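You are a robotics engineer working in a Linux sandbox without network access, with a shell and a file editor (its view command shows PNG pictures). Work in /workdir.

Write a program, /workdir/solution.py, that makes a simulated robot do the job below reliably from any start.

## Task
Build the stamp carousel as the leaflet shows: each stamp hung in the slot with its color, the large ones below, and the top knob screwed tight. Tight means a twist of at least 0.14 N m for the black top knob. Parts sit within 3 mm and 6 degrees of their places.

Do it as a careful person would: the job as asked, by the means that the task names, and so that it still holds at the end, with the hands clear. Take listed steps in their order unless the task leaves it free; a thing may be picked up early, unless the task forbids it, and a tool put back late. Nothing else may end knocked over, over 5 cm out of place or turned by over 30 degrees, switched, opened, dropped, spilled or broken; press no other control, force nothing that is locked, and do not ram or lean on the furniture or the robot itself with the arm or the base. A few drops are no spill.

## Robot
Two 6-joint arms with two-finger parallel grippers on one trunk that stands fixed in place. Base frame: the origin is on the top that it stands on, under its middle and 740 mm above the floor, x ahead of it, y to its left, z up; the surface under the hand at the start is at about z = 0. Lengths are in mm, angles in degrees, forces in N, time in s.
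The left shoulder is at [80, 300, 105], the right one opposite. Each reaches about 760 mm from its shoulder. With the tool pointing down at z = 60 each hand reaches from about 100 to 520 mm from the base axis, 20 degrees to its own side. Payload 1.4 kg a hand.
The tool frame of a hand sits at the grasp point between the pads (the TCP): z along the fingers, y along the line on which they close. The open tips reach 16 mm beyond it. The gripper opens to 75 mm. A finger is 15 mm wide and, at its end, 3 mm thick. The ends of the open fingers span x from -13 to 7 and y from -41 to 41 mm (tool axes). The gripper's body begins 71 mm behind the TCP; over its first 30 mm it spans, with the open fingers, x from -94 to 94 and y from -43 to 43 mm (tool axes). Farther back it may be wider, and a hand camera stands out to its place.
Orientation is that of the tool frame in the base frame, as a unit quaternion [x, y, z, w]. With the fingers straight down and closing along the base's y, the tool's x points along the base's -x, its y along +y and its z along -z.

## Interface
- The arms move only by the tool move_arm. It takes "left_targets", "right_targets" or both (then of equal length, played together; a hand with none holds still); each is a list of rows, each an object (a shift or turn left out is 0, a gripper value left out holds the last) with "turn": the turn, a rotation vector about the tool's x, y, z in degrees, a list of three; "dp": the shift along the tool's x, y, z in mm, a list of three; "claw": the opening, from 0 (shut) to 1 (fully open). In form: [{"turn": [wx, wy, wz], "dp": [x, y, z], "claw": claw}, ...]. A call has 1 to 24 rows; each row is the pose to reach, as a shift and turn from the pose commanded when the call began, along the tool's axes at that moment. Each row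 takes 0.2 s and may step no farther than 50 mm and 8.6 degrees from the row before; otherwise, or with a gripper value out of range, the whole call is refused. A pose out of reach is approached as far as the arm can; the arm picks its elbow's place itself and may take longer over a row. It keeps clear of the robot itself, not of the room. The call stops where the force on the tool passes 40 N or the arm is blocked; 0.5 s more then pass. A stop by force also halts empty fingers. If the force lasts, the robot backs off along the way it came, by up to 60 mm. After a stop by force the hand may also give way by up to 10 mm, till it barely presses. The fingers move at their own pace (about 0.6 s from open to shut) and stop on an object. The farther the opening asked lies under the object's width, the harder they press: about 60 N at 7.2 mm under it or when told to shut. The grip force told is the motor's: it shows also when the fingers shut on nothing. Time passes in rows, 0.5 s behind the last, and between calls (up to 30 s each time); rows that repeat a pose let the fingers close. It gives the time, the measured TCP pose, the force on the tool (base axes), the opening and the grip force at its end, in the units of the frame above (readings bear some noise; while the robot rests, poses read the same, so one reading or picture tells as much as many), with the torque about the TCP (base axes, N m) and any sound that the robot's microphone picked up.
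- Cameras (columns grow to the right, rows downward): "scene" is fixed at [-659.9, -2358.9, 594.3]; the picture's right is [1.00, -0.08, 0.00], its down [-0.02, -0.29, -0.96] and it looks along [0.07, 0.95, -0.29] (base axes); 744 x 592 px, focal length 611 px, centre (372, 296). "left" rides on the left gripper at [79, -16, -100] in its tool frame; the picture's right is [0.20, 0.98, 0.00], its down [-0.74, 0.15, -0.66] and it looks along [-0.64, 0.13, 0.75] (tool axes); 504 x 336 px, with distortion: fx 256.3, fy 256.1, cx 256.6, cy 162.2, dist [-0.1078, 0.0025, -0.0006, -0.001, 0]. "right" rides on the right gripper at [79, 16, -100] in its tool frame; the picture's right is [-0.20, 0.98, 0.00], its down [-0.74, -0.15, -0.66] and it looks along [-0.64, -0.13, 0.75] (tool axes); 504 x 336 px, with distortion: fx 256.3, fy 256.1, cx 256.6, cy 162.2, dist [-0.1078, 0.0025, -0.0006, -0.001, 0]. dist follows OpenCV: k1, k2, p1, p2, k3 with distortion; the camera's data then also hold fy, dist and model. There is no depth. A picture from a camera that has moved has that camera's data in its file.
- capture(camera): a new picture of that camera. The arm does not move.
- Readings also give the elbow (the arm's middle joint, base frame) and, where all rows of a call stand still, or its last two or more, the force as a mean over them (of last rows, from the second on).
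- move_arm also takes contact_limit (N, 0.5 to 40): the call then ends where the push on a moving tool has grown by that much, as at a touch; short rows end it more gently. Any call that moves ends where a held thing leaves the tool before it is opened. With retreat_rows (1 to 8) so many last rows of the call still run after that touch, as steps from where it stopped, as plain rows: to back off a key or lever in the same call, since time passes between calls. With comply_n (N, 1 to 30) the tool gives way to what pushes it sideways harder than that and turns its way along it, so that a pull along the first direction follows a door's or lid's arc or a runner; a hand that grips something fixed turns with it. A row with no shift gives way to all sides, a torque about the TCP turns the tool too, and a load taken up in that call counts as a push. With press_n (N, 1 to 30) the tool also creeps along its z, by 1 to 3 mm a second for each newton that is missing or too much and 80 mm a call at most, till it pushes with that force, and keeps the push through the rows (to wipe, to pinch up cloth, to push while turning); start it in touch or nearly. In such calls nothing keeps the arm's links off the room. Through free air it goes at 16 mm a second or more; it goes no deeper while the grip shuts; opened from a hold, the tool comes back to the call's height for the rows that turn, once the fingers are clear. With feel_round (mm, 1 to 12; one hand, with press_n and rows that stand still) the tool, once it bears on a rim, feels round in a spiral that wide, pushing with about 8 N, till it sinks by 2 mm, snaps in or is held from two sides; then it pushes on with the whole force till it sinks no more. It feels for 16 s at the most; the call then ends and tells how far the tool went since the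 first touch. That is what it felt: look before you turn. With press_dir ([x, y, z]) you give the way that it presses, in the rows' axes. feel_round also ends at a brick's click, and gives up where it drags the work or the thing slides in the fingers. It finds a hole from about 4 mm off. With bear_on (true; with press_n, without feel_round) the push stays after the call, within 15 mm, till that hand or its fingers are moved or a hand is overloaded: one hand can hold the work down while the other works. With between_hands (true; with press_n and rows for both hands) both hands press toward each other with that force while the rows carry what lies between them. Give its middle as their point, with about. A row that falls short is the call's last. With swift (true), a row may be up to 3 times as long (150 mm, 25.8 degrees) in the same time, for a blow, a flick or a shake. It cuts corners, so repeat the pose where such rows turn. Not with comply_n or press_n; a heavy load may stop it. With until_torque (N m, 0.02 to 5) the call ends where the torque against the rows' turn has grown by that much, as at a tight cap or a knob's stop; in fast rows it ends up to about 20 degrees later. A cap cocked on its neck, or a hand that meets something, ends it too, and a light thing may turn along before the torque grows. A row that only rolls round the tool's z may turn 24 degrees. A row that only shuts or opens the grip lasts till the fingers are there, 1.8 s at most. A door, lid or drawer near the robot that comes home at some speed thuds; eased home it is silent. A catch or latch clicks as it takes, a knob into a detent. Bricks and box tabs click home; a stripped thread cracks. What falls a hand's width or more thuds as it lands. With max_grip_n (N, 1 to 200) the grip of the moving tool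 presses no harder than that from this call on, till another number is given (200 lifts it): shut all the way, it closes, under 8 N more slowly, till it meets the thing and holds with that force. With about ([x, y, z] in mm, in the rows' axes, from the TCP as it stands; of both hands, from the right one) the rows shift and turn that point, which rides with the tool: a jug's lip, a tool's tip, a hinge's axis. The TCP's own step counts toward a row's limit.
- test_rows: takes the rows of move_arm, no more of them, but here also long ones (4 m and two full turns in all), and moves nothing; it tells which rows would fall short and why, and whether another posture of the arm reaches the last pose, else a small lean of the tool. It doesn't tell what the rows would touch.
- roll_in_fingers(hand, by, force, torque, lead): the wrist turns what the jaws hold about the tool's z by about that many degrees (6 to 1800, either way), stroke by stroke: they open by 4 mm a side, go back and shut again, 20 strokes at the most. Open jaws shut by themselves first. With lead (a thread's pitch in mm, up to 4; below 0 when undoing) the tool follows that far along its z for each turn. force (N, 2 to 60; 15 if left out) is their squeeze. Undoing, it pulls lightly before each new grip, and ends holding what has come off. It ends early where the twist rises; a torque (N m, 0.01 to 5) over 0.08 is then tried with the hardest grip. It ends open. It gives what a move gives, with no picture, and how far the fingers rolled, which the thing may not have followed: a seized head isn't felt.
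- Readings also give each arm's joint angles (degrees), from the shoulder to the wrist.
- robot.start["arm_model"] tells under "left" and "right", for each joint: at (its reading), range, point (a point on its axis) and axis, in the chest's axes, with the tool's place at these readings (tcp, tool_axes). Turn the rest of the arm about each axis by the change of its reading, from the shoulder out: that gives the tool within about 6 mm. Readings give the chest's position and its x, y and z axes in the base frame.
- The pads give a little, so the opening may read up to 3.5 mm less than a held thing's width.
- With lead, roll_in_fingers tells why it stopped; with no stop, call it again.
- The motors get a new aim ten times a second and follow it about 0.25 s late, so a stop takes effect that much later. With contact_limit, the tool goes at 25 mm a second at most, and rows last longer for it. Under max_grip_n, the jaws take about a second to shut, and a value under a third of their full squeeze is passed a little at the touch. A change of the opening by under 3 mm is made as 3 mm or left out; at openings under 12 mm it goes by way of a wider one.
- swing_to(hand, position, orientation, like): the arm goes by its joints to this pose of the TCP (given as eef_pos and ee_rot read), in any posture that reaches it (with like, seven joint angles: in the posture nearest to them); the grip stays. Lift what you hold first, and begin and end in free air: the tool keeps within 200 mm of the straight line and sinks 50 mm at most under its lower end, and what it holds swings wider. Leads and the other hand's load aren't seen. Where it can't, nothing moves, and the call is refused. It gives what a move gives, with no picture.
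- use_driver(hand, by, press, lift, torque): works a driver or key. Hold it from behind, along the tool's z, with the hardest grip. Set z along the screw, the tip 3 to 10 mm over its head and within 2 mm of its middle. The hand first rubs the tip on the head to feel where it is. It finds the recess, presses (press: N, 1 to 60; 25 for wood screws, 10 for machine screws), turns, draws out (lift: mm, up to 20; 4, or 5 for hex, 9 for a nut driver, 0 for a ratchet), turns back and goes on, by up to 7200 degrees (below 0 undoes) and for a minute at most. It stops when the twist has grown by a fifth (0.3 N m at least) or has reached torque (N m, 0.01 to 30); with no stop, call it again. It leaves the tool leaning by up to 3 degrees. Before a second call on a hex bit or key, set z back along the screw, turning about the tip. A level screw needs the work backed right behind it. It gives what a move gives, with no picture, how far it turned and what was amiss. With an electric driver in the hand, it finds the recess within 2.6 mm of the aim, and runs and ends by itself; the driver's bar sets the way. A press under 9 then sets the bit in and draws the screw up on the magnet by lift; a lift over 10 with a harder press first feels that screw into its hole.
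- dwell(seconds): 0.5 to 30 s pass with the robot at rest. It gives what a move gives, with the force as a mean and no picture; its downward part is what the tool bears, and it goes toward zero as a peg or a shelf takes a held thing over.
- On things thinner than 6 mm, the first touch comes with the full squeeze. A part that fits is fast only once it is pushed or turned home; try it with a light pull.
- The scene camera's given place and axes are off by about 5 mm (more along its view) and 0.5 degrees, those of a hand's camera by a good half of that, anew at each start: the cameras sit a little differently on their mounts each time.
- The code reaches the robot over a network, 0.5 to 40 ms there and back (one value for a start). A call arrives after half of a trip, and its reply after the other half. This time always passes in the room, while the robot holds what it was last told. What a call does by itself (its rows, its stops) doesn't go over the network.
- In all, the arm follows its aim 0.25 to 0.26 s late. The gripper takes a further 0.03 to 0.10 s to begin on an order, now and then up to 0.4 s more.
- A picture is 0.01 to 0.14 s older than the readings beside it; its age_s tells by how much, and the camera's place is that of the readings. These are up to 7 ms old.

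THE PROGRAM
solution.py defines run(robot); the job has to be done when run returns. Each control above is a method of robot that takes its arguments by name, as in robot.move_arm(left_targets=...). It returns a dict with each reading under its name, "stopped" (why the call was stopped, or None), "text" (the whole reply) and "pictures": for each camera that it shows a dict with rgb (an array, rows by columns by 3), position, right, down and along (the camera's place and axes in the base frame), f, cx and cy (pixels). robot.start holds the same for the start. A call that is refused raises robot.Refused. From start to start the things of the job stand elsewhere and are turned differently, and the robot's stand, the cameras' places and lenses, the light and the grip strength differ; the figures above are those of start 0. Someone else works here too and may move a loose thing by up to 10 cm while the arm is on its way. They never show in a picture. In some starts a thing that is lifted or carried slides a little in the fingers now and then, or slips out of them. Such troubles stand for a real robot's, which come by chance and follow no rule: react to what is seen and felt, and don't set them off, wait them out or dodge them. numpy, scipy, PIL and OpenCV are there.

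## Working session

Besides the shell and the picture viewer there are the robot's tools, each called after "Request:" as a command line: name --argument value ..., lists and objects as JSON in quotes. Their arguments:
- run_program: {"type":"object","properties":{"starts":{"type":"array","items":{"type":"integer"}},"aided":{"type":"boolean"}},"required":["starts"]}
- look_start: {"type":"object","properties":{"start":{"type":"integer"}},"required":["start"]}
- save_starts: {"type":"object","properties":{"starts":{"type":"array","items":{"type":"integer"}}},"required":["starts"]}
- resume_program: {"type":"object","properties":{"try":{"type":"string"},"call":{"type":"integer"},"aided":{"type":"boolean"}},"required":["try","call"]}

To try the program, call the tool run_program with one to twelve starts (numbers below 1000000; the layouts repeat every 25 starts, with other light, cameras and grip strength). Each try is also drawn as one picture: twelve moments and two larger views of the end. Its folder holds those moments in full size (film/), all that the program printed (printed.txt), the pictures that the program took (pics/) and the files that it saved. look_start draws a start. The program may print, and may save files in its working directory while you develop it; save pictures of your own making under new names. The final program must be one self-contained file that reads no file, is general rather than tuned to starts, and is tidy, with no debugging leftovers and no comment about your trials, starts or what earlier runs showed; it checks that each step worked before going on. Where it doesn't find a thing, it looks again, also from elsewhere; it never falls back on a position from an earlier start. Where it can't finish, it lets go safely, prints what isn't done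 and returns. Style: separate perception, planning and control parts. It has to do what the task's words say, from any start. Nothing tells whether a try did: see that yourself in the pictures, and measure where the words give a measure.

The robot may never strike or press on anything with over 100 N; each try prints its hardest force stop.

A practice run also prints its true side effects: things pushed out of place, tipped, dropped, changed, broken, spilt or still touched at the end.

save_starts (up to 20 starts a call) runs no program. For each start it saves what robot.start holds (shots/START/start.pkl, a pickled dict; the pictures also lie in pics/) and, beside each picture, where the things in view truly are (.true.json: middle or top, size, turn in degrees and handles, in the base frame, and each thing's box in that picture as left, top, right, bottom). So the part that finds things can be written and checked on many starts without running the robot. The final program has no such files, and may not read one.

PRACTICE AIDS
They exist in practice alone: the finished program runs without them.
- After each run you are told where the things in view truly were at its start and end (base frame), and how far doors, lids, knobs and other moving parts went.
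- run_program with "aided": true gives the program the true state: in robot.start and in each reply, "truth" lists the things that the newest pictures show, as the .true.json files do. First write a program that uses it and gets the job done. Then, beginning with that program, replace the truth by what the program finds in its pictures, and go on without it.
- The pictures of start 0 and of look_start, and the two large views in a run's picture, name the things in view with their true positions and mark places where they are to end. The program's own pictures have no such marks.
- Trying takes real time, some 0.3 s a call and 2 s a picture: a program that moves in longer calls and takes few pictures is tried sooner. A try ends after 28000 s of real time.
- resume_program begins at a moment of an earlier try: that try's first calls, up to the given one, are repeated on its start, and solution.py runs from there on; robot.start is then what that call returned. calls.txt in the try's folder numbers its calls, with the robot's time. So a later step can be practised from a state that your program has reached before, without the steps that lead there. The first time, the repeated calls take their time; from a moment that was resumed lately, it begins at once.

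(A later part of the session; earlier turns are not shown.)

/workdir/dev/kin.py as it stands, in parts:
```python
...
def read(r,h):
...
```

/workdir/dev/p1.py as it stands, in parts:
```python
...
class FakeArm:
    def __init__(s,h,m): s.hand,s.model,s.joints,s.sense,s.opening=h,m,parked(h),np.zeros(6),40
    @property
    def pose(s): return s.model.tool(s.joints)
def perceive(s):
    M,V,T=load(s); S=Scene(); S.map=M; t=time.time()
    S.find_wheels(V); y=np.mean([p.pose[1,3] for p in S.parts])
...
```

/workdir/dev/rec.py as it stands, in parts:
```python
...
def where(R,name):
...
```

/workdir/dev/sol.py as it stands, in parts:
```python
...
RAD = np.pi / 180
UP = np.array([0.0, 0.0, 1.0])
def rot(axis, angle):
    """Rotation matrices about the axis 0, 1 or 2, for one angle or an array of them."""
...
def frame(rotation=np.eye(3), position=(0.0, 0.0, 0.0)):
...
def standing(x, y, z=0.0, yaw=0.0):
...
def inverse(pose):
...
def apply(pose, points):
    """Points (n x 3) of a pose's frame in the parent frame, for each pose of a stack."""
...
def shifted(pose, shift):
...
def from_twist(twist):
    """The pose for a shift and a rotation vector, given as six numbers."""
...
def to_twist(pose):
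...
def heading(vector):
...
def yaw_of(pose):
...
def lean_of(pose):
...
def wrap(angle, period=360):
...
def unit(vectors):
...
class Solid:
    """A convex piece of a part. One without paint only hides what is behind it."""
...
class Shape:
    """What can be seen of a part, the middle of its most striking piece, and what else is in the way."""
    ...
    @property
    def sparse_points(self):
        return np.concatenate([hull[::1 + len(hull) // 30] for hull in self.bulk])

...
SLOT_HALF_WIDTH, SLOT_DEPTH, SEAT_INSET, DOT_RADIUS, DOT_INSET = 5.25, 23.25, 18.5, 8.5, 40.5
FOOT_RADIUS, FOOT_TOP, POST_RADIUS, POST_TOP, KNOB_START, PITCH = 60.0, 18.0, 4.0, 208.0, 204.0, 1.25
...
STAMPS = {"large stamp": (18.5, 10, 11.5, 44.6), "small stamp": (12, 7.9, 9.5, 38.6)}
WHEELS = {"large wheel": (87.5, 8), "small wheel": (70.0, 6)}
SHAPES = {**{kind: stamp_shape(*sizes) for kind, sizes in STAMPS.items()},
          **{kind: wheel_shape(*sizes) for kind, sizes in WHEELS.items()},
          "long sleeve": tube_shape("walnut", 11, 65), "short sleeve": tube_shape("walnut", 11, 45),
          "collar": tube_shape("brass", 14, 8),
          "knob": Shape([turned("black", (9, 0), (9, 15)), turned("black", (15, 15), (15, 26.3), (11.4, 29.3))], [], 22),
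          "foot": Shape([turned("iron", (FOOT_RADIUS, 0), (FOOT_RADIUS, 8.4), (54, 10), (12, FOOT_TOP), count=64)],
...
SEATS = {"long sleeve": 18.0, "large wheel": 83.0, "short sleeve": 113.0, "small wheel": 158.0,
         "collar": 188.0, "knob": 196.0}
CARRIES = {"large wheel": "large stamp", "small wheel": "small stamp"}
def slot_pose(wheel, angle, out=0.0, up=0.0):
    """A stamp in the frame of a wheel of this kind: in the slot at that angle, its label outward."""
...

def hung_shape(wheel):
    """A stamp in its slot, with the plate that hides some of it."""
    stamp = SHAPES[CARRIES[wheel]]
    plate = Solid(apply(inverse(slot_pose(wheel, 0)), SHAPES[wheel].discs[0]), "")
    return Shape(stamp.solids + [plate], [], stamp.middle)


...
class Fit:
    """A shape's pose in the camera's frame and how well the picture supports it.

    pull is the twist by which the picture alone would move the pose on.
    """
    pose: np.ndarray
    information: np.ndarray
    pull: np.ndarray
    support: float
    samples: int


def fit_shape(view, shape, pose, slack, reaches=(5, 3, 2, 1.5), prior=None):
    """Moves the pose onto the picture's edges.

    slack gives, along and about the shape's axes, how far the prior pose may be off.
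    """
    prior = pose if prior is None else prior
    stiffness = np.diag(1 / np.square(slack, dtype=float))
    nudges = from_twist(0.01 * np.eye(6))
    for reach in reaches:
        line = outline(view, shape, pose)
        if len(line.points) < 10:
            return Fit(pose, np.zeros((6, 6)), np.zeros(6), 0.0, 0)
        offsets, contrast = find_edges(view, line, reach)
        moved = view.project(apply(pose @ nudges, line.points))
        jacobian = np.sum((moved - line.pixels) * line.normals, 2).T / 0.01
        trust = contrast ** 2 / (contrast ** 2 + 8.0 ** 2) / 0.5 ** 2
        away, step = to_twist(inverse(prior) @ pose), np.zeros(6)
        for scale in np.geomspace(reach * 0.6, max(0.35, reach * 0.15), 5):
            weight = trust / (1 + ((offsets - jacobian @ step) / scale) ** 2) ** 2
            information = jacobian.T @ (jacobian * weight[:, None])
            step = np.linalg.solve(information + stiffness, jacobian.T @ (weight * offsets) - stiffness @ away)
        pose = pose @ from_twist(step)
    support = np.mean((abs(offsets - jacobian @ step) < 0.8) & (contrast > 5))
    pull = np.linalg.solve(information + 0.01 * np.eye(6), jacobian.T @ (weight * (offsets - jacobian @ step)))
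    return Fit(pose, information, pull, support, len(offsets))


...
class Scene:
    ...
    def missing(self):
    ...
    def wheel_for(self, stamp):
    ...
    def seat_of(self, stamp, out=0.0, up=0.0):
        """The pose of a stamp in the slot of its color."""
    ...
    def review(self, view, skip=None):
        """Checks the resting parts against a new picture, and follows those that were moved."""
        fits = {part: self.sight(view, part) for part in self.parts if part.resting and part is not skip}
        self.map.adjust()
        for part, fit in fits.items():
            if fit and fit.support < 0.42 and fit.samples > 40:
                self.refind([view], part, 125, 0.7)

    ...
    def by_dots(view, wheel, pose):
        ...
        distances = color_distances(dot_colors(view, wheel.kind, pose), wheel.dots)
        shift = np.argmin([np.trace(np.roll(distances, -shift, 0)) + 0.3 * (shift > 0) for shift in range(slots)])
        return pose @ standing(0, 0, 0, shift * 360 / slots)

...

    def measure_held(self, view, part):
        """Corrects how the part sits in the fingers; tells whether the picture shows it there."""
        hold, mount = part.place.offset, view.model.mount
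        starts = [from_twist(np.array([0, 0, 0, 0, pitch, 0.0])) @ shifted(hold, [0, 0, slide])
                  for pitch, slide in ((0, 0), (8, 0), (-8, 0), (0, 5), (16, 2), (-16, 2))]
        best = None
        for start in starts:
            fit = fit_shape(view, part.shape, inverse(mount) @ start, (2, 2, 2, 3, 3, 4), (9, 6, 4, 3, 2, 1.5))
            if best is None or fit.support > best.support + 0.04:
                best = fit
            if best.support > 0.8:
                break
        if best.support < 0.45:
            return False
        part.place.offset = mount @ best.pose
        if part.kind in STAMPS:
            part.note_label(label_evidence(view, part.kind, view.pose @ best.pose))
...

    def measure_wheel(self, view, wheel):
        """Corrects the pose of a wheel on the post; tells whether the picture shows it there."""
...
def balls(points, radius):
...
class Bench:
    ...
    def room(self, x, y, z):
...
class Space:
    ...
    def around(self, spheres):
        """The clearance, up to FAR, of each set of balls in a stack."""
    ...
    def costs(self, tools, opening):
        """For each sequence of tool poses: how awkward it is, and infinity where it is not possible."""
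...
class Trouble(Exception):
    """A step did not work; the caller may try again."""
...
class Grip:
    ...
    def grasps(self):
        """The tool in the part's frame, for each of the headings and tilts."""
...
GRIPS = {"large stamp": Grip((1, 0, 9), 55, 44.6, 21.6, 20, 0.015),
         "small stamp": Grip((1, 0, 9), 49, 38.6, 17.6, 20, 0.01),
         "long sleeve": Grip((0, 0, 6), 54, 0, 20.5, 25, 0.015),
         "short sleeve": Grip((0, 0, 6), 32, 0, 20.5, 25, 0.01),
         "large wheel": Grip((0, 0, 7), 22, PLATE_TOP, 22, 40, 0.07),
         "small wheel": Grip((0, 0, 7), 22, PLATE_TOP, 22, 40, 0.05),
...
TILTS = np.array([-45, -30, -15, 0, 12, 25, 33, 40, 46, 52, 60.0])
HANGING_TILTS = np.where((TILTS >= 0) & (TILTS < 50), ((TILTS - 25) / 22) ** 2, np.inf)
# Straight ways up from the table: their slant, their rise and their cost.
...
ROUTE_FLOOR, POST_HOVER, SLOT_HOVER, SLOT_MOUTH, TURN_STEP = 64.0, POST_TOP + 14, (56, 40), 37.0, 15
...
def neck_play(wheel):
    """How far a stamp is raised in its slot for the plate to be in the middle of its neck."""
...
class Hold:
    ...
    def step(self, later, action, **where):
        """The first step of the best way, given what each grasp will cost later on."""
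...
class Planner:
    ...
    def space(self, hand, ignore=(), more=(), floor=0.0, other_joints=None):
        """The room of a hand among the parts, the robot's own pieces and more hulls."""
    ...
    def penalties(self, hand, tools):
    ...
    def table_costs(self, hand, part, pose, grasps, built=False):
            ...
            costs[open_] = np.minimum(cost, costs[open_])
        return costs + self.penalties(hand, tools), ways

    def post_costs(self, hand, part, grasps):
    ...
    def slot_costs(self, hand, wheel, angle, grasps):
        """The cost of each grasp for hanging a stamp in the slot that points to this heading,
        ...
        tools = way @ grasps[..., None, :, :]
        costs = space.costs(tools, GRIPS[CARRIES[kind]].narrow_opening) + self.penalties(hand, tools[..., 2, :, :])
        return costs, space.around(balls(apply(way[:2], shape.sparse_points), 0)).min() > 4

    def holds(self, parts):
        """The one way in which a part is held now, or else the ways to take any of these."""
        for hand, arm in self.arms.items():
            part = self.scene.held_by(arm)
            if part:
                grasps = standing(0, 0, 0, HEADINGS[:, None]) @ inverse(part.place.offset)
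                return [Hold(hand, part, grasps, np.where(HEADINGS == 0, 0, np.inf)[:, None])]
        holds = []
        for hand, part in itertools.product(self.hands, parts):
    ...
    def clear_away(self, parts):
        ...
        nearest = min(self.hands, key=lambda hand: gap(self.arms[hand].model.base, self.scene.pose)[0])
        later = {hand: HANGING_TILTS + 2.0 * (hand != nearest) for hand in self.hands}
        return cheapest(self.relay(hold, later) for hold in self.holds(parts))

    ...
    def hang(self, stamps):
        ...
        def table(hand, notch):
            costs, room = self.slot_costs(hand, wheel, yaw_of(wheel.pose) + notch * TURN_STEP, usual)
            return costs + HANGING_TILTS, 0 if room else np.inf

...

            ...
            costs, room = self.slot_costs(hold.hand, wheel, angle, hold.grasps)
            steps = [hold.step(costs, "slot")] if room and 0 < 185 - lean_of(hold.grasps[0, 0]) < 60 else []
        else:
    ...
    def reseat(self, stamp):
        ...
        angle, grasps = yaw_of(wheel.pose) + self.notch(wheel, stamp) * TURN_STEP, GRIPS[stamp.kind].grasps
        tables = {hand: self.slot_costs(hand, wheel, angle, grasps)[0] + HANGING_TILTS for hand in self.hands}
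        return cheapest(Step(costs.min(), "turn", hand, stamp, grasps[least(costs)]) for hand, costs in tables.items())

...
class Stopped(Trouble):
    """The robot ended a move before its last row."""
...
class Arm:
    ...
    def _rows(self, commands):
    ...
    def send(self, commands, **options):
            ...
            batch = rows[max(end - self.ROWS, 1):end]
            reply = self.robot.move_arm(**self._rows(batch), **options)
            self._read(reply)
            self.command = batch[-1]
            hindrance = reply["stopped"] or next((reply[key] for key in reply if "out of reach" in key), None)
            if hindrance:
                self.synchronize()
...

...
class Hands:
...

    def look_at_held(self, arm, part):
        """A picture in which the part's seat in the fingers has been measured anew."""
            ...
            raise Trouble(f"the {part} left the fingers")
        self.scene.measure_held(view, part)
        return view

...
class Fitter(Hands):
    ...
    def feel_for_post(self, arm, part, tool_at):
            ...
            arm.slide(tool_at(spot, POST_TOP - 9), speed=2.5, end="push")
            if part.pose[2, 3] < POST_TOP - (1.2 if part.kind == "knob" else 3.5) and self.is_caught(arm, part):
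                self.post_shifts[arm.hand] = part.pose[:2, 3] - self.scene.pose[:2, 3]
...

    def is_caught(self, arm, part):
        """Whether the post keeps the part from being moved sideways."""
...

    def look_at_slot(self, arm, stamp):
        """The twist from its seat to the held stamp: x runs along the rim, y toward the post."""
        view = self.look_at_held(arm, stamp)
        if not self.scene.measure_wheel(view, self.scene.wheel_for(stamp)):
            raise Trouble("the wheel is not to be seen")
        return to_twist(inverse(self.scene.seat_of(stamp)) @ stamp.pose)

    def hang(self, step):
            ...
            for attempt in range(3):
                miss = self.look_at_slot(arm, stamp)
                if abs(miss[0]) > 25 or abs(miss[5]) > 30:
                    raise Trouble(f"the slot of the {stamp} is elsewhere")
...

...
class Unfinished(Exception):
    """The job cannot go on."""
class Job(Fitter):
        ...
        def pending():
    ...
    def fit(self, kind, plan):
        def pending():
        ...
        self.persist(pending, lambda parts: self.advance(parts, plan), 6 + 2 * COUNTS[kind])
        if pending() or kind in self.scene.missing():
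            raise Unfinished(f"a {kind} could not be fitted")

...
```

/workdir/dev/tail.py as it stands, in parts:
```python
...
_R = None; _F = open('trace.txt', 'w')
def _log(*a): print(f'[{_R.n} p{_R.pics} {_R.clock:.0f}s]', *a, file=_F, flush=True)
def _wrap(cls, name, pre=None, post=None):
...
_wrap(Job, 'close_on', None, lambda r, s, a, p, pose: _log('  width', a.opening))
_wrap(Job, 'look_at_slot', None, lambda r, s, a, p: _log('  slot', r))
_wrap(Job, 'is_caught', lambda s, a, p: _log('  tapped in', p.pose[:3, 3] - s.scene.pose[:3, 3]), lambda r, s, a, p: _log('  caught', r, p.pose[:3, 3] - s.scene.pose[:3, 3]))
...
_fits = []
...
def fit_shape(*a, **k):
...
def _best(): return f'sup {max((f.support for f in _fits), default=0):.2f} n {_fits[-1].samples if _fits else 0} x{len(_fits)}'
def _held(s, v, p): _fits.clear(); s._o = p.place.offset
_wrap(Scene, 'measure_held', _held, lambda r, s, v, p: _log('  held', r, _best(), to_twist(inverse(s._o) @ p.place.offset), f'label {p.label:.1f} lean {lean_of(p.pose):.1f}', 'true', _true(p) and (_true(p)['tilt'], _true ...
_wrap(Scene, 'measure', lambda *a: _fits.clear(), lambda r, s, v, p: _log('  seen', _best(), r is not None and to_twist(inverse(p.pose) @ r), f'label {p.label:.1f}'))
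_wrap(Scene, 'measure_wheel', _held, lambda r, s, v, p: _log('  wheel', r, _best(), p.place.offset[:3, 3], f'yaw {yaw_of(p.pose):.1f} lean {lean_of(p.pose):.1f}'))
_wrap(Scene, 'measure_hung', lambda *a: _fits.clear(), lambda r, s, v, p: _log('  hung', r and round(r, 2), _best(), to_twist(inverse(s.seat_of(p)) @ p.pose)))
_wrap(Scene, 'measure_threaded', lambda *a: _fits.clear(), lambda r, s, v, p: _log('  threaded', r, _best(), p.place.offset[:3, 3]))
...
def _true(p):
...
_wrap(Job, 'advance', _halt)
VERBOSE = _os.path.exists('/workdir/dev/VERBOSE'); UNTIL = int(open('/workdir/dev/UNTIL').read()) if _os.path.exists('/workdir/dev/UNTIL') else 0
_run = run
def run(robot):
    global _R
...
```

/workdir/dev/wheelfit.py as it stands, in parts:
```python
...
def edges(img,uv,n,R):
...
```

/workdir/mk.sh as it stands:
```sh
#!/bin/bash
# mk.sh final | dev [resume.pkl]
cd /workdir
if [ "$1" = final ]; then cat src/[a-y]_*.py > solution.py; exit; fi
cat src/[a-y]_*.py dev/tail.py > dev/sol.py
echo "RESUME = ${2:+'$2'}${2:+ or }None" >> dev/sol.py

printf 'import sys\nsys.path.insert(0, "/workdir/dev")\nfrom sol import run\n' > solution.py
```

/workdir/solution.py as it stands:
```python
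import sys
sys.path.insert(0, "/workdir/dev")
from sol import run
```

```bash
cd /workdir && sed 's/  */ /g' runs/024_start6/trace.txt | cut -c1-170 | head -32
```

```text
[412 p0 0s] POST left short sleeve cost 0.0 tilt 38 way 0 ang 0.0 [ 0. 0. 113.]
[415 p1 863s] held True sup 0.85 n 85 x1 [ 0.7 -0.2 -0.7 1. 1.4 -0.9] label 0.0 lean 1.7 true (2, 221.0, np.float64(221.2))
[416 p1 866s] slide rest miss [ 0.1 -0.1 0.4] part [ -1.7 0.3 211.4] strain [-0.1 -0.1 0.2 -0.1 -0. 0.1]
[417 p1 869s] slide push miss [ 0.7 -0.6 4.4] part [ -0.7 -0.6 203.5] strain [-0.5 -0.8 1.3 -0.8 -0.4 0.9]
[417 p1 869s] tapped in [ -0.7 -0.6 203.5]
[418 p1 870s] slide push miss [-2.5 -2.7 -0.5] part [ 1. 0.3 203. ] strain [ 1.3 -0.4 0.6 -0.5 0.4 1.5]
[419 p1 871s] slide push miss [ 4.1 3.6 -0.9] part [ -0.6 -0.4 202.6] strain [-1.6 -0.9 0.6 0.1 -0.2 -1.5]
[420 p1 873s] slide touch miss [-0.8 -0.3 1.2] part [ -0.5 -0.4 204. ] strain [ 0.3 0. 0.1 -0.1 0.1 0.2]
[420 p1 873s] caught True [ -0.5 -0.4 204. ]
[421 p1 876s] slide touch miss [-0.1 0.3 0.6] part [ -0.6 -0.2 170.6] strain [-0. 0.2 -0.2 0.2 0. 0.2]
[422 p1 880s] slide touch miss [ 0.9 -0.2 1.3] part [ 0.4 -0.6 142.3] strain [-0.1 -0. 0.1 0. 0. 0.1]
[423 p1 883s] slide touch miss [ 0.6 -0. -0.5] part [ 0.6 -0.5 111.5] strain [ 0. -0. -0.1 0.2 0.1 0.1]
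[424 p2 883s] held True sup 0.73 n 84 x6 [-5. 1.9 0.8 1.6 4.1 1. ] label 0.0 lean 4.3 true (1, 114.0, np.float64(112.3))
[424 p2 883s] release at [ -3.4 2.9 112.3]
[426 p3 884s] threaded True sup 0.80 n 145 x1 [ -0.6 1. 111.3]
[427 p3 886s] slide roughly miss [-1.2 -1. -1.1] part None strain [-0.8 1.2 -1.5 1.4 0.8 1. ]
```

```bash
cd /workdir && cat > dev/ed.py <<'E'
import glob
def sub(old,new,count=1):
    hits=[f for f in sorted(glob.glob('/workdir/src/*.py'))+['/workdir/dev/tail.py'] if old in open(f).read()]
    n=sum(open(f).read().count(old) for f in hits)
    if n==0 or (count and n!=count): print('!! FAILED',n,repr(old[:70])); return
    for f in hits:
        s=open(f).read(); open(f,'w').write(s.replace(old,new))
E
python3 - <<'E'
import sys; sys.path.insert(0,'/workdir/dev')
from ed import sub
sub('''    @property
    def sparse_points(self):
        return np.concatenate([hull[::1 + len(hull) // 30] for hull in self.bulk])
''','''    @functools.cached_property
    def cloud(self):
        """Points all through the part, near enough together to stand for it in tests of room."""
        points = np.concatenate([(share * hull[:, None] + (1 - share) * hull).reshape(-1, 3)
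                                 for share in (1, 0.75, 0.5) for hull in self.bulk])
        return points[np.unique(points // max(9, self.radius / 5), axis=0, return_index=True)[1]]
''')
sub('sparse_points','cloud',0)
sub('''    pull is the twist by which the picture alone would move the pose on.
    """''','''    pull is the twist by which the picture alone would move the pose on, and surprise tells how
    far the pose is from its prior, as a sum of squares in units of the slack.
    """''')
sub('''    support: float
    samples: int

''','''    support: float
    samples: int
    surprise: float = 0.0

    @property
    def merit(self):
        return self.support - 0.004 * self.surprise

''')
sub('''def fit_shape(view, shape, pose, slack, reaches=(5, 3, 2, 1.5), prior=None):
    """Moves the pose onto the picture's edges.

    slack gives, along and about the shape's axes, how far the prior pose may be off.
    """
    prior = pose if prior is None else prior
    stiffness = np.diag(1 / np.square(slack, dtype=float))
    nudges = from_twist(0.01 * np.eye(6))
''','''def fit_shape(view, shape, pose, slack, reaches=(5, 3, 2, 1.5), prior=None, pivot=np.eye(4)):
    """Moves the pose onto the picture's edges.

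    slack gives how far the prior pose may be off, along and about the axes of a pivot on the shape.
    """
    prior = pose if prior is None else prior
    nudges = from_twist(0.01 * np.eye(6))
    scaled = to_twist(inverse(pivot) @ nudges @ pivot) / 0.01 / slack
    stiffness = scaled @ scaled.T
''')
sub('''    return Fit(pose, information, pull, support, len(offsets))
''','''    return Fit(pose, information, pull, support, len(offsets), (away + step) @ stiffness @ (away + step))


def best_fit(fits, enough):
    """The best of these fits, which are made one by one until one is good enough."""
    best = next(fits)
    while best.merit < enough and (fit := next(fits, None)):
        best = max(best, fit, key=lambda fit: fit.merit)
    return best
''')
sub('''def hung_shape(wheel):
    """A stamp in its slot, with the plate that hides some of it."""
    stamp = SHAPES[CARRIES[wheel]]
    plate = Solid(apply(inverse(slot_pose(wheel, 0)), SHAPES[wheel].discs[0]), "")
    return Shape(stamp.solids + [plate], [], stamp.middle)''','''def hung_shape(wheel, out=0.0, up=0.0):
    """A stamp at its slot, with the plate that hides some of it."""
    stamp = SHAPES[CARRIES[wheel]]
    plate = Solid(apply(inverse(slot_pose(wheel, 0, out, up)), SHAPES[wheel].discs[0]), "")
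    return Shape(stamp.solids + [plate], stamp.marks, stamp.middle)''')
sub('''            if fit and fit.support < 0.42 and fit.samples > 40:''','''            if fit and fit.support < 0.42 and fit.samples > 40 and (part.color or part.kind not in STAMPS):''')
sub('''+ 0.3 * (shift > 0) for''','''+ 1.2 * (shift > 0) for''')
sub('''    def measure_held(self, view, part):
        """Corrects how the part sits in the fingers; tells whether the picture shows it there."""
        hold, mount = part.place.offset, view.model.mount
        starts = [from_twist(np.array([0, 0, 0, 0, pitch, 0.0])) @ shifted(hold, [0, 0, slide])
                  for pitch, slide in ((0, 0), (8, 0), (-8, 0), (0, 5), (16, 2), (-16, 2))]
        best = None
        for start in starts:
            fit = fit_shape(view, part.shape, inverse(mount) @ start, (2, 2, 2, 3, 3, 4), (9, 6, 4, 3, 2, 1.5))
            if best is None or fit.support > best.support + 0.04:
                best = fit
            if best.support > 0.8:
                break
        if best.support < 0.45:
            return False
        part.place.offset = mount @ best.pose
''','''    def measure_held(self, view, part, shape=None):
        """Corrects how the part sits in the fingers; tells whether the picture shows it there.
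        It can slide and pitch between the jaws, but hardly move across them."""
        hold, back = part.place.offset, inverse(view.model.mount)
        tool = inverse(hold)
        pivot = standing(0, 0, (tool @ [0, 0, 7, 1])[2], heading(tool[:3, 1]) - 90)
        slips = [(0, 0), (8, 0), (-8, 0), (0, -5), (16, -2), (-16, -2)]
        starts = [hold @ pivot @ frame(rot(1, pitch), slide * UP) @ inverse(pivot) for pitch, slide in slips]
        best = best_fit((fit_shape(view, shape or part.shape, back @ start, (2, 0.8, 2, 1, 4, 4), (9, 6, 4, 3, 2, 1.5),
                                   back @ hold, pivot) for start in starts), 0.8)
        if best.merit < 0.5:
            return False
        part.place.offset = inverse(back) @ best.pose
''')
sub('''        best = None
        for turn in (0, 7, -7, 14, -14, 21, -21, 28):
            fit = fit_shape(view, wheel.shape, back @ level @ standing(0, 0, 0, turn), (2.5, 2.5, 0.8, 2, 2, 6),
                            (8, 5, 3, 2, 1.5))
            if best is None or fit.support > best.support:
                best = fit
            if best.support > 0.72:
                break
        if best.support < 0.55 or best.samples < 50:
''','''        best = best_fit((fit_shape(view, wheel.shape, back @ level @ standing(0, 0, 0, turn), (2, 2, 1.5, 1, 1, 8),
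                                   (8, 5, 3, 2, 1.5), back @ level) for turn in (0, 7, -7, 14, -14, 21, -21, 28)), 0.8)
        if best.merit < 0.62 or best.samples < 50:
''')
sub('''HANGING_TILTS = np.where((TILTS >= 0) & (TILTS < 50), ((TILTS - 25) / 22) ** 2, np.inf)''','''HANDY_TILTS = np.where((TILTS >= 0) & (TILTS < 45), ((TILTS - 25) / 18) ** 2, np.inf)''')
sub('''        return costs + self.penalties(hand, tools), ways
''','''        return costs + self.penalties(hand, tools) + 4 * np.maximum(tools[..., 2, 0], 0) ** 2, ways
''')
sub('''        costs = space.costs(tools, GRIPS[CARRIES[kind]].narrow_opening) + self.penalties(hand, tools[..., 2, :, :])
        return costs, space.around(balls(apply(way[:2], shape.cloud), 0)).min() > 4
''','''        costs = space.costs(tools, GRIPS[CARRIES[kind]].narrow_opening) + self.penalties(hand, tools[..., 2, :, :])
        costs += self.sight_costs(tools[..., 2, :, :] @ space.model.mount, apply(way[2], [shape.middle * UP])[0])
        passage = np.concatenate([way[:2], turned @ slot_pose(kind, 0, [24, 12], neck_play(kind))])
        return costs, self.space(hand, [wheel, *own]).around(balls(apply(passage, shape.cloud), 0)).min() > 7

    def sight_costs(self, cameras, head):
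        """How badly each camera pose shows a hanging stamp: too flat, too steep, or from behind the post."""
        rays, post = unit(cameras[..., :3, 3] - head), self.scene.pose[:3, 3] - head
        slope = ((np.arcsin(rays[..., 2]) / RAD - 33) / 16) ** 2
        return np.where(slope < 4, slope, np.inf) + 4 * np.clip(1 - abs(wrap(heading(rays) - heading(post))) / 40, 0, 1)
''')
sub('''later = {hand: HANGING_TILTS + 2.0''','''later = {hand: HANDY_TILTS + 2.0''')
sub('''            return costs + HANGING_TILTS, 0 if room else np.inf''','''            return costs, 0 if room else np.inf''')
sub('''            steps = [hold.step(costs, "slot")] if room and 0 < 185 - lean_of(hold.grasps[0, 0]) < 60 else []''','''            steps = [hold.step(costs, "slot")] * int(room)''')
sub('''self.slot_costs(hand, wheel, angle, grasps)[0] + HANGING_TILTS for''','''self.slot_costs(hand, wheel, angle, grasps)[0] for''')
sub('''            if part.pose[2, 3] < POST_TOP - (1.2 if part.kind == "knob" else 3.5) and self.is_caught(arm, part):''','''            if part.pose[2, 3] < POST_TOP - 1.2 and self.is_caught(arm, part):''')
sub('''    def look_at_held(self, arm, part):''','''    def look_at_held(self, arm, part, shape=None):''')
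sub('''        self.scene.measure_held(view, part)
        return view''','''        self.scene.measure_held(view, part, shape)
        return view''')
sub('''    def look_at_slot(self, arm, stamp):
        """The twist from its seat to the held stamp: x runs along the rim, y toward the post."""
        view = self.look_at_held(arm, stamp)
        if not self.scene.measure_wheel(view, self.scene.wheel_for(stamp)):
            raise Trouble("the wheel is not to be seen")
''','''    def look_at_slot(self, arm, stamp, out):
        """The twist from its seat to the held stamp: x runs along the rim, y toward the post."""
        wheel = self.scene.wheel_for(stamp)
        view = self.look_at_held(arm, stamp, hung_shape(wheel.kind, out, neck_play(wheel.kind)))
        if not self.scene.measure_wheel(view, wheel) and out:
            raise Trouble("the wheel is not to be seen")
''')
sub('''                miss = self.look_at_slot(arm, stamp)
                if abs(miss[0]) > 25''','''                miss = self.look_at_slot(arm, stamp, SLOT_MOUTH)
                if abs(miss[0]) > 25''')
sub('''            miss = self.look_at_slot(arm, stamp)
            if abs(miss[0]) > 5 or''','''            miss = self.look_at_slot(arm, stamp, 0)
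            if abs(miss[0]) > 5 or''')
sub('''            reply = self.robot.move_arm(**self._rows(batch), **options)
''','''            try:
                reply = self.robot.move_arm(**self._rows(batch), **options)
            except self.robot.Refused as refusal:
                raise Stopped(refusal) from None
''')
sub('''        if pending() or kind in self.scene.missing():
            raise Unfinished(f"a {kind} could not be fitted")''','''        if kind in SEATS and (pending() or kind in self.scene.missing()):
            raise Unfinished(f"the {kind} could not be fitted")''')
sub("lambda r, s, a, p: _log('  slot', r))","lambda r, s, a, p, o: _log('  slot', r))")
sub("def _held(s, v, p): _fits.clear(); s._o = p.place.offset","def _held(s, v, p, *a): _fits.clear(); s._o = p.place.offset")
sub("_held, lambda r, s, v, p: _log('  held', r,","_held, lambda r, s, v, p, *a: _log('  held', r,")
sub("f'label {p.label:.1f} lean {lean_of(p.pose):.1f}', 'true', _true(p) and (_true(p)['tilt'], _true(p)['foot_top_z'][0], round(p.pose[2, 3], 1))))","f'label {p.label:.1f}', _err(p)))")
sub("to_twist(inverse(s.seat_of(p)) @ p.pose)))","to_twist(inverse(s.seat_of(p)) @ p.pose), _hungerr(s, p)))")
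sub("_run = run\n",'''def _err(p):
    t = _true(p)
    return f"yawerr {wrap(yaw_of(p.pose) - t['yaw']):.0f} lean {lean_of(p.pose):.0f}/{t['tilt']}" if t and p.kind in STAMPS else ''
def _hungerr(s, p):
    t, w = _true(p), _true(s.wheel_for(p))
    if not (t and w): return ''
    d = np.subtract(t['centre'], w['centre']); n = WHEELS[s.wheel_for(p).kind]
    return f"TRUE yaw {wrap(t['yaw'] - 90 - w['yaw'], 360 / n[1]):.0f} out {np.hypot(*d[:2]) - n[0] + SEAT_INSET:.1f}"
_REC = []
def _look(r, s, arm, reply=None): r.index = _R.pics if reply is None else 0; r.opening = arm.opening; r.truth = dict(_R.truth)
_wrap(Hands, 'look', None, _look)
def _record(name):
    def pre(s, v, p, *a):
        kept, s.map.sightings = s.map.sightings, []
        shapes = [q.shape for q in s.parts]
        for q in s.parts: q.shape = None
        with open('rec.pkl', 'ab') as f: _pk.dump((name, v.index, v.model.hand, v.joints, v.sense, v.opening, s, s.parts.index(p), bool(a and a[0]), v.truth), f)
        s.map.sightings = kept
        for q, sh in zip(s.parts, shapes): q.shape = sh
    _wrap(Scene, name, pre)
for _n in ('measure_held', 'measure_wheel', 'measure_hung', 'measure', 'measure_threaded'): _record(_n)
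_run = run
''')
E
rm dev/VERBOSE dev/UNTIL; ./mk.sh dev; cat dev/p2.py | head -70; cat dev/p1.py | head -40
```

```text
from p1 import *
def tilt_of(g): return np.arctan2(-g[2,0],-g[2,2])/RAD
def sim(S,verbose=False):
    A={h:FakeArm(h,S.map.models[h]) for h in SIDES}; P=Planner(S,A); log=[]; t0=time.time()
    def travel(a,tool,op):
        for o in A.values():
            if o is not a and abs(o.joints-parked(o.hand)).max()>3:
                if P.route(o,parked(o.hand)) is None: log.append('NOPARK')
                o.joints=parked(o.hand)
        q=a.model.joints(tool); a.opening=op
        t=time.time(); r=P.route(a,q)
        if r is None: log.append(f'NOROUTE{a.joints.round()}{q.round()}')
        elif len(r)>1.5*len(joint_line(a.joints,q)) or time.time()-t>.7: log.append(f'<{len(r)}/{len(joint_line(a.joints,q))} {time.time()-t:.1f}s>')
        a.joints=q; P.last_hand=a.hand
    def do(st,wheel=None):
        if st.cost==np.inf: log.append('STUCK'); raise StopIteration
        a=A[st.hand]; p=st.part; g=GRIPS[p.kind]
        log.append(f"{st.action[:2]}{st.hand[0].upper()}{st.cost:.1f}"+(f"[{str(p)[:9]} t{tilt_of(st.grasp):.0f}"+(f" w{st.way}" if st.way else '')+"]" if st.action=='take' else ''))
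        if st.action=='take':
            travel(a,lifted(p.pose@st.grasp,*WAYS[st.way][:2]),g.opening); p.place=Attached(a,inverse(st.grasp)); a.opening=g.width
        elif st.action=='table':
            travel(a,lifted(st.pose@st.grasp,*WAYS[st.way][:2]),g.width); p.place=Place(st.pose); log[-1]+='RELAY'
        elif st.action=='post':
            travel(a,S.pose@standing(0,0,POST_HOVER,yaw_of(st.pose))@st.grasp,g.width); p.place=Attached(S,standing(0,0,SEATS[p.kind],yaw_of(st.pose))); p.fitted=True; a.opening=g.opening
            if st.pose[2,3]>SEATS[p.kind]+1: log[-1]+=f"drop{st.pose[2,3]-SEATS[p.kind]:.0f}"
        elif st.action=='slot':
            an=P.notch(wheel,p)*15; travel(a,wheel.pose@slot_pose(wheel.kind,an,*SLOT_HOVER)@st.grasp,g.width); p.place=Attached(wheel,slot_pose(wheel.kind,an)); p.fitted=True
            a.joints=a.model.joints(shifted(p.pose@st.grasp,28*UP)); a.opening=g.narrow_opening
        elif st.action=='turn':
            travel(a,shifted(p.pose@st.grasp,28*UP),g.narrow_opening); wheel.place.offset=wheel.place.offset@standing(0,0,0,st.angle); a.joints=a.model.joints(shifted(p.pose@st.grasp,28*UP)); log[-1]+=f'TURN{st.angle}'
    try:
        for k in SEATS:
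            p=S.one(k)
            if p is None: continue
            if k=='large wheel':
                for o in S.parts:
                    while o is not p and not o.fitted and (not o.resting or P.in_the_way(o)): log.append('CLEAR'); do(P.clear_away(o))
            while not p.fitted and len(log)<120: do(P.thread(p))
            if k in CARRIES:
                while (left:=[s for s in S.all_of(CARRIES[k]) if not s.fitted]) and len(log)<120: do(P.hang(p,left),p)
        st=P.stroke(S.one('knob')); log.append(f'stroke {st.hand} {st.cost:.1f} {st.angle} t{tilt_of(st.grasp):.0f}')
    except StopIteration: pass
    print(f'{time.time()-t0:.0f}s',P.hands,' '.join(log))
if __name__=='__main__':
    for s in map(int,sys.argv[1:]):
        print(s,end=' '); sim(pickle.load(open(f'/tmp/scene{s}.pkl','rb')))
from lib import *
from t18 import kind_of
import time,sys
class FakeArm:
    def __init__(s,h,m): s.hand,s.model,s.joints,s.sense,s.opening=h,m,parked(h),np.zeros(6),40
    @property
    def pose(s): return s.model.tool(s.joints)
def perceive(s):
    M,V,T=load(s); S=Scene(); S.map=M; t=time.time()
    S.find_wheels(V); y=np.mean([p.pose[1,3] for p in S.parts])
    S.discover(V,['foot'],(y-500,y+500),.6); y=S.pose[1,3]
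    kinds=[k for k in SHAPES if k not in WHEELS and k!='foot']
    S.discover(V,kinds,(y-480,y+560),.68); m=S.missing()
    if m: S.discover(V,kinds,(y-480,y+560),.55)
    S.read_colors(V)
    W={k:T[k.replace(' ',' stamp ')] for k in WHEELS}
    a=np.array([S.one(k).pose[:2,3] for k in W]); b=np.array([t_['centre'][:2] for t_ in W.values()])
    G=standing(*a.mean(0),0,heading(a[0]-a[1])-heading(b[0]-b[1]))@standing(*-b.mean(0)); out=[]
    for p in S.parts:
        n=min(T,key=lambda n:np.linalg.norm(apply(G,[T[n]['centre']])[0,:2]-p.pose[:2,3])); d=np.linalg.norm(apply(G,[T[n]['centre']])[0,:2]-p.pose[:2,3])
        if p.kind=='foot': continue
        if d>4 or kind_of(n)!=p.kind or (p.color and n!=str(p)): out.append(f'!!{p} {n} {d:.0f}')
        elif p.color: out.append(f"{d:.1f}/{wrap(yaw_of(p.pose)-yaw_of(G)-T[n]['yaw']):.0f}/{p.label:.1f}")
        else: out.append(f'{d:.1f}')
    print(s,'foot',S.pose[:2,3],'missing',m,S.missing(),f'{time.time()-t:.0f}s',len(M.sightings),' '.join(out),S.one('large wheel').dots,S.one('small wheel').dots)
    return S
if __name__=='__main__':
    for s in map(int,sys.argv[1:]):
        S=perceive(s); pickle.dump(S,open(f'/tmp/scene{s}.pkl','wb'))
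```

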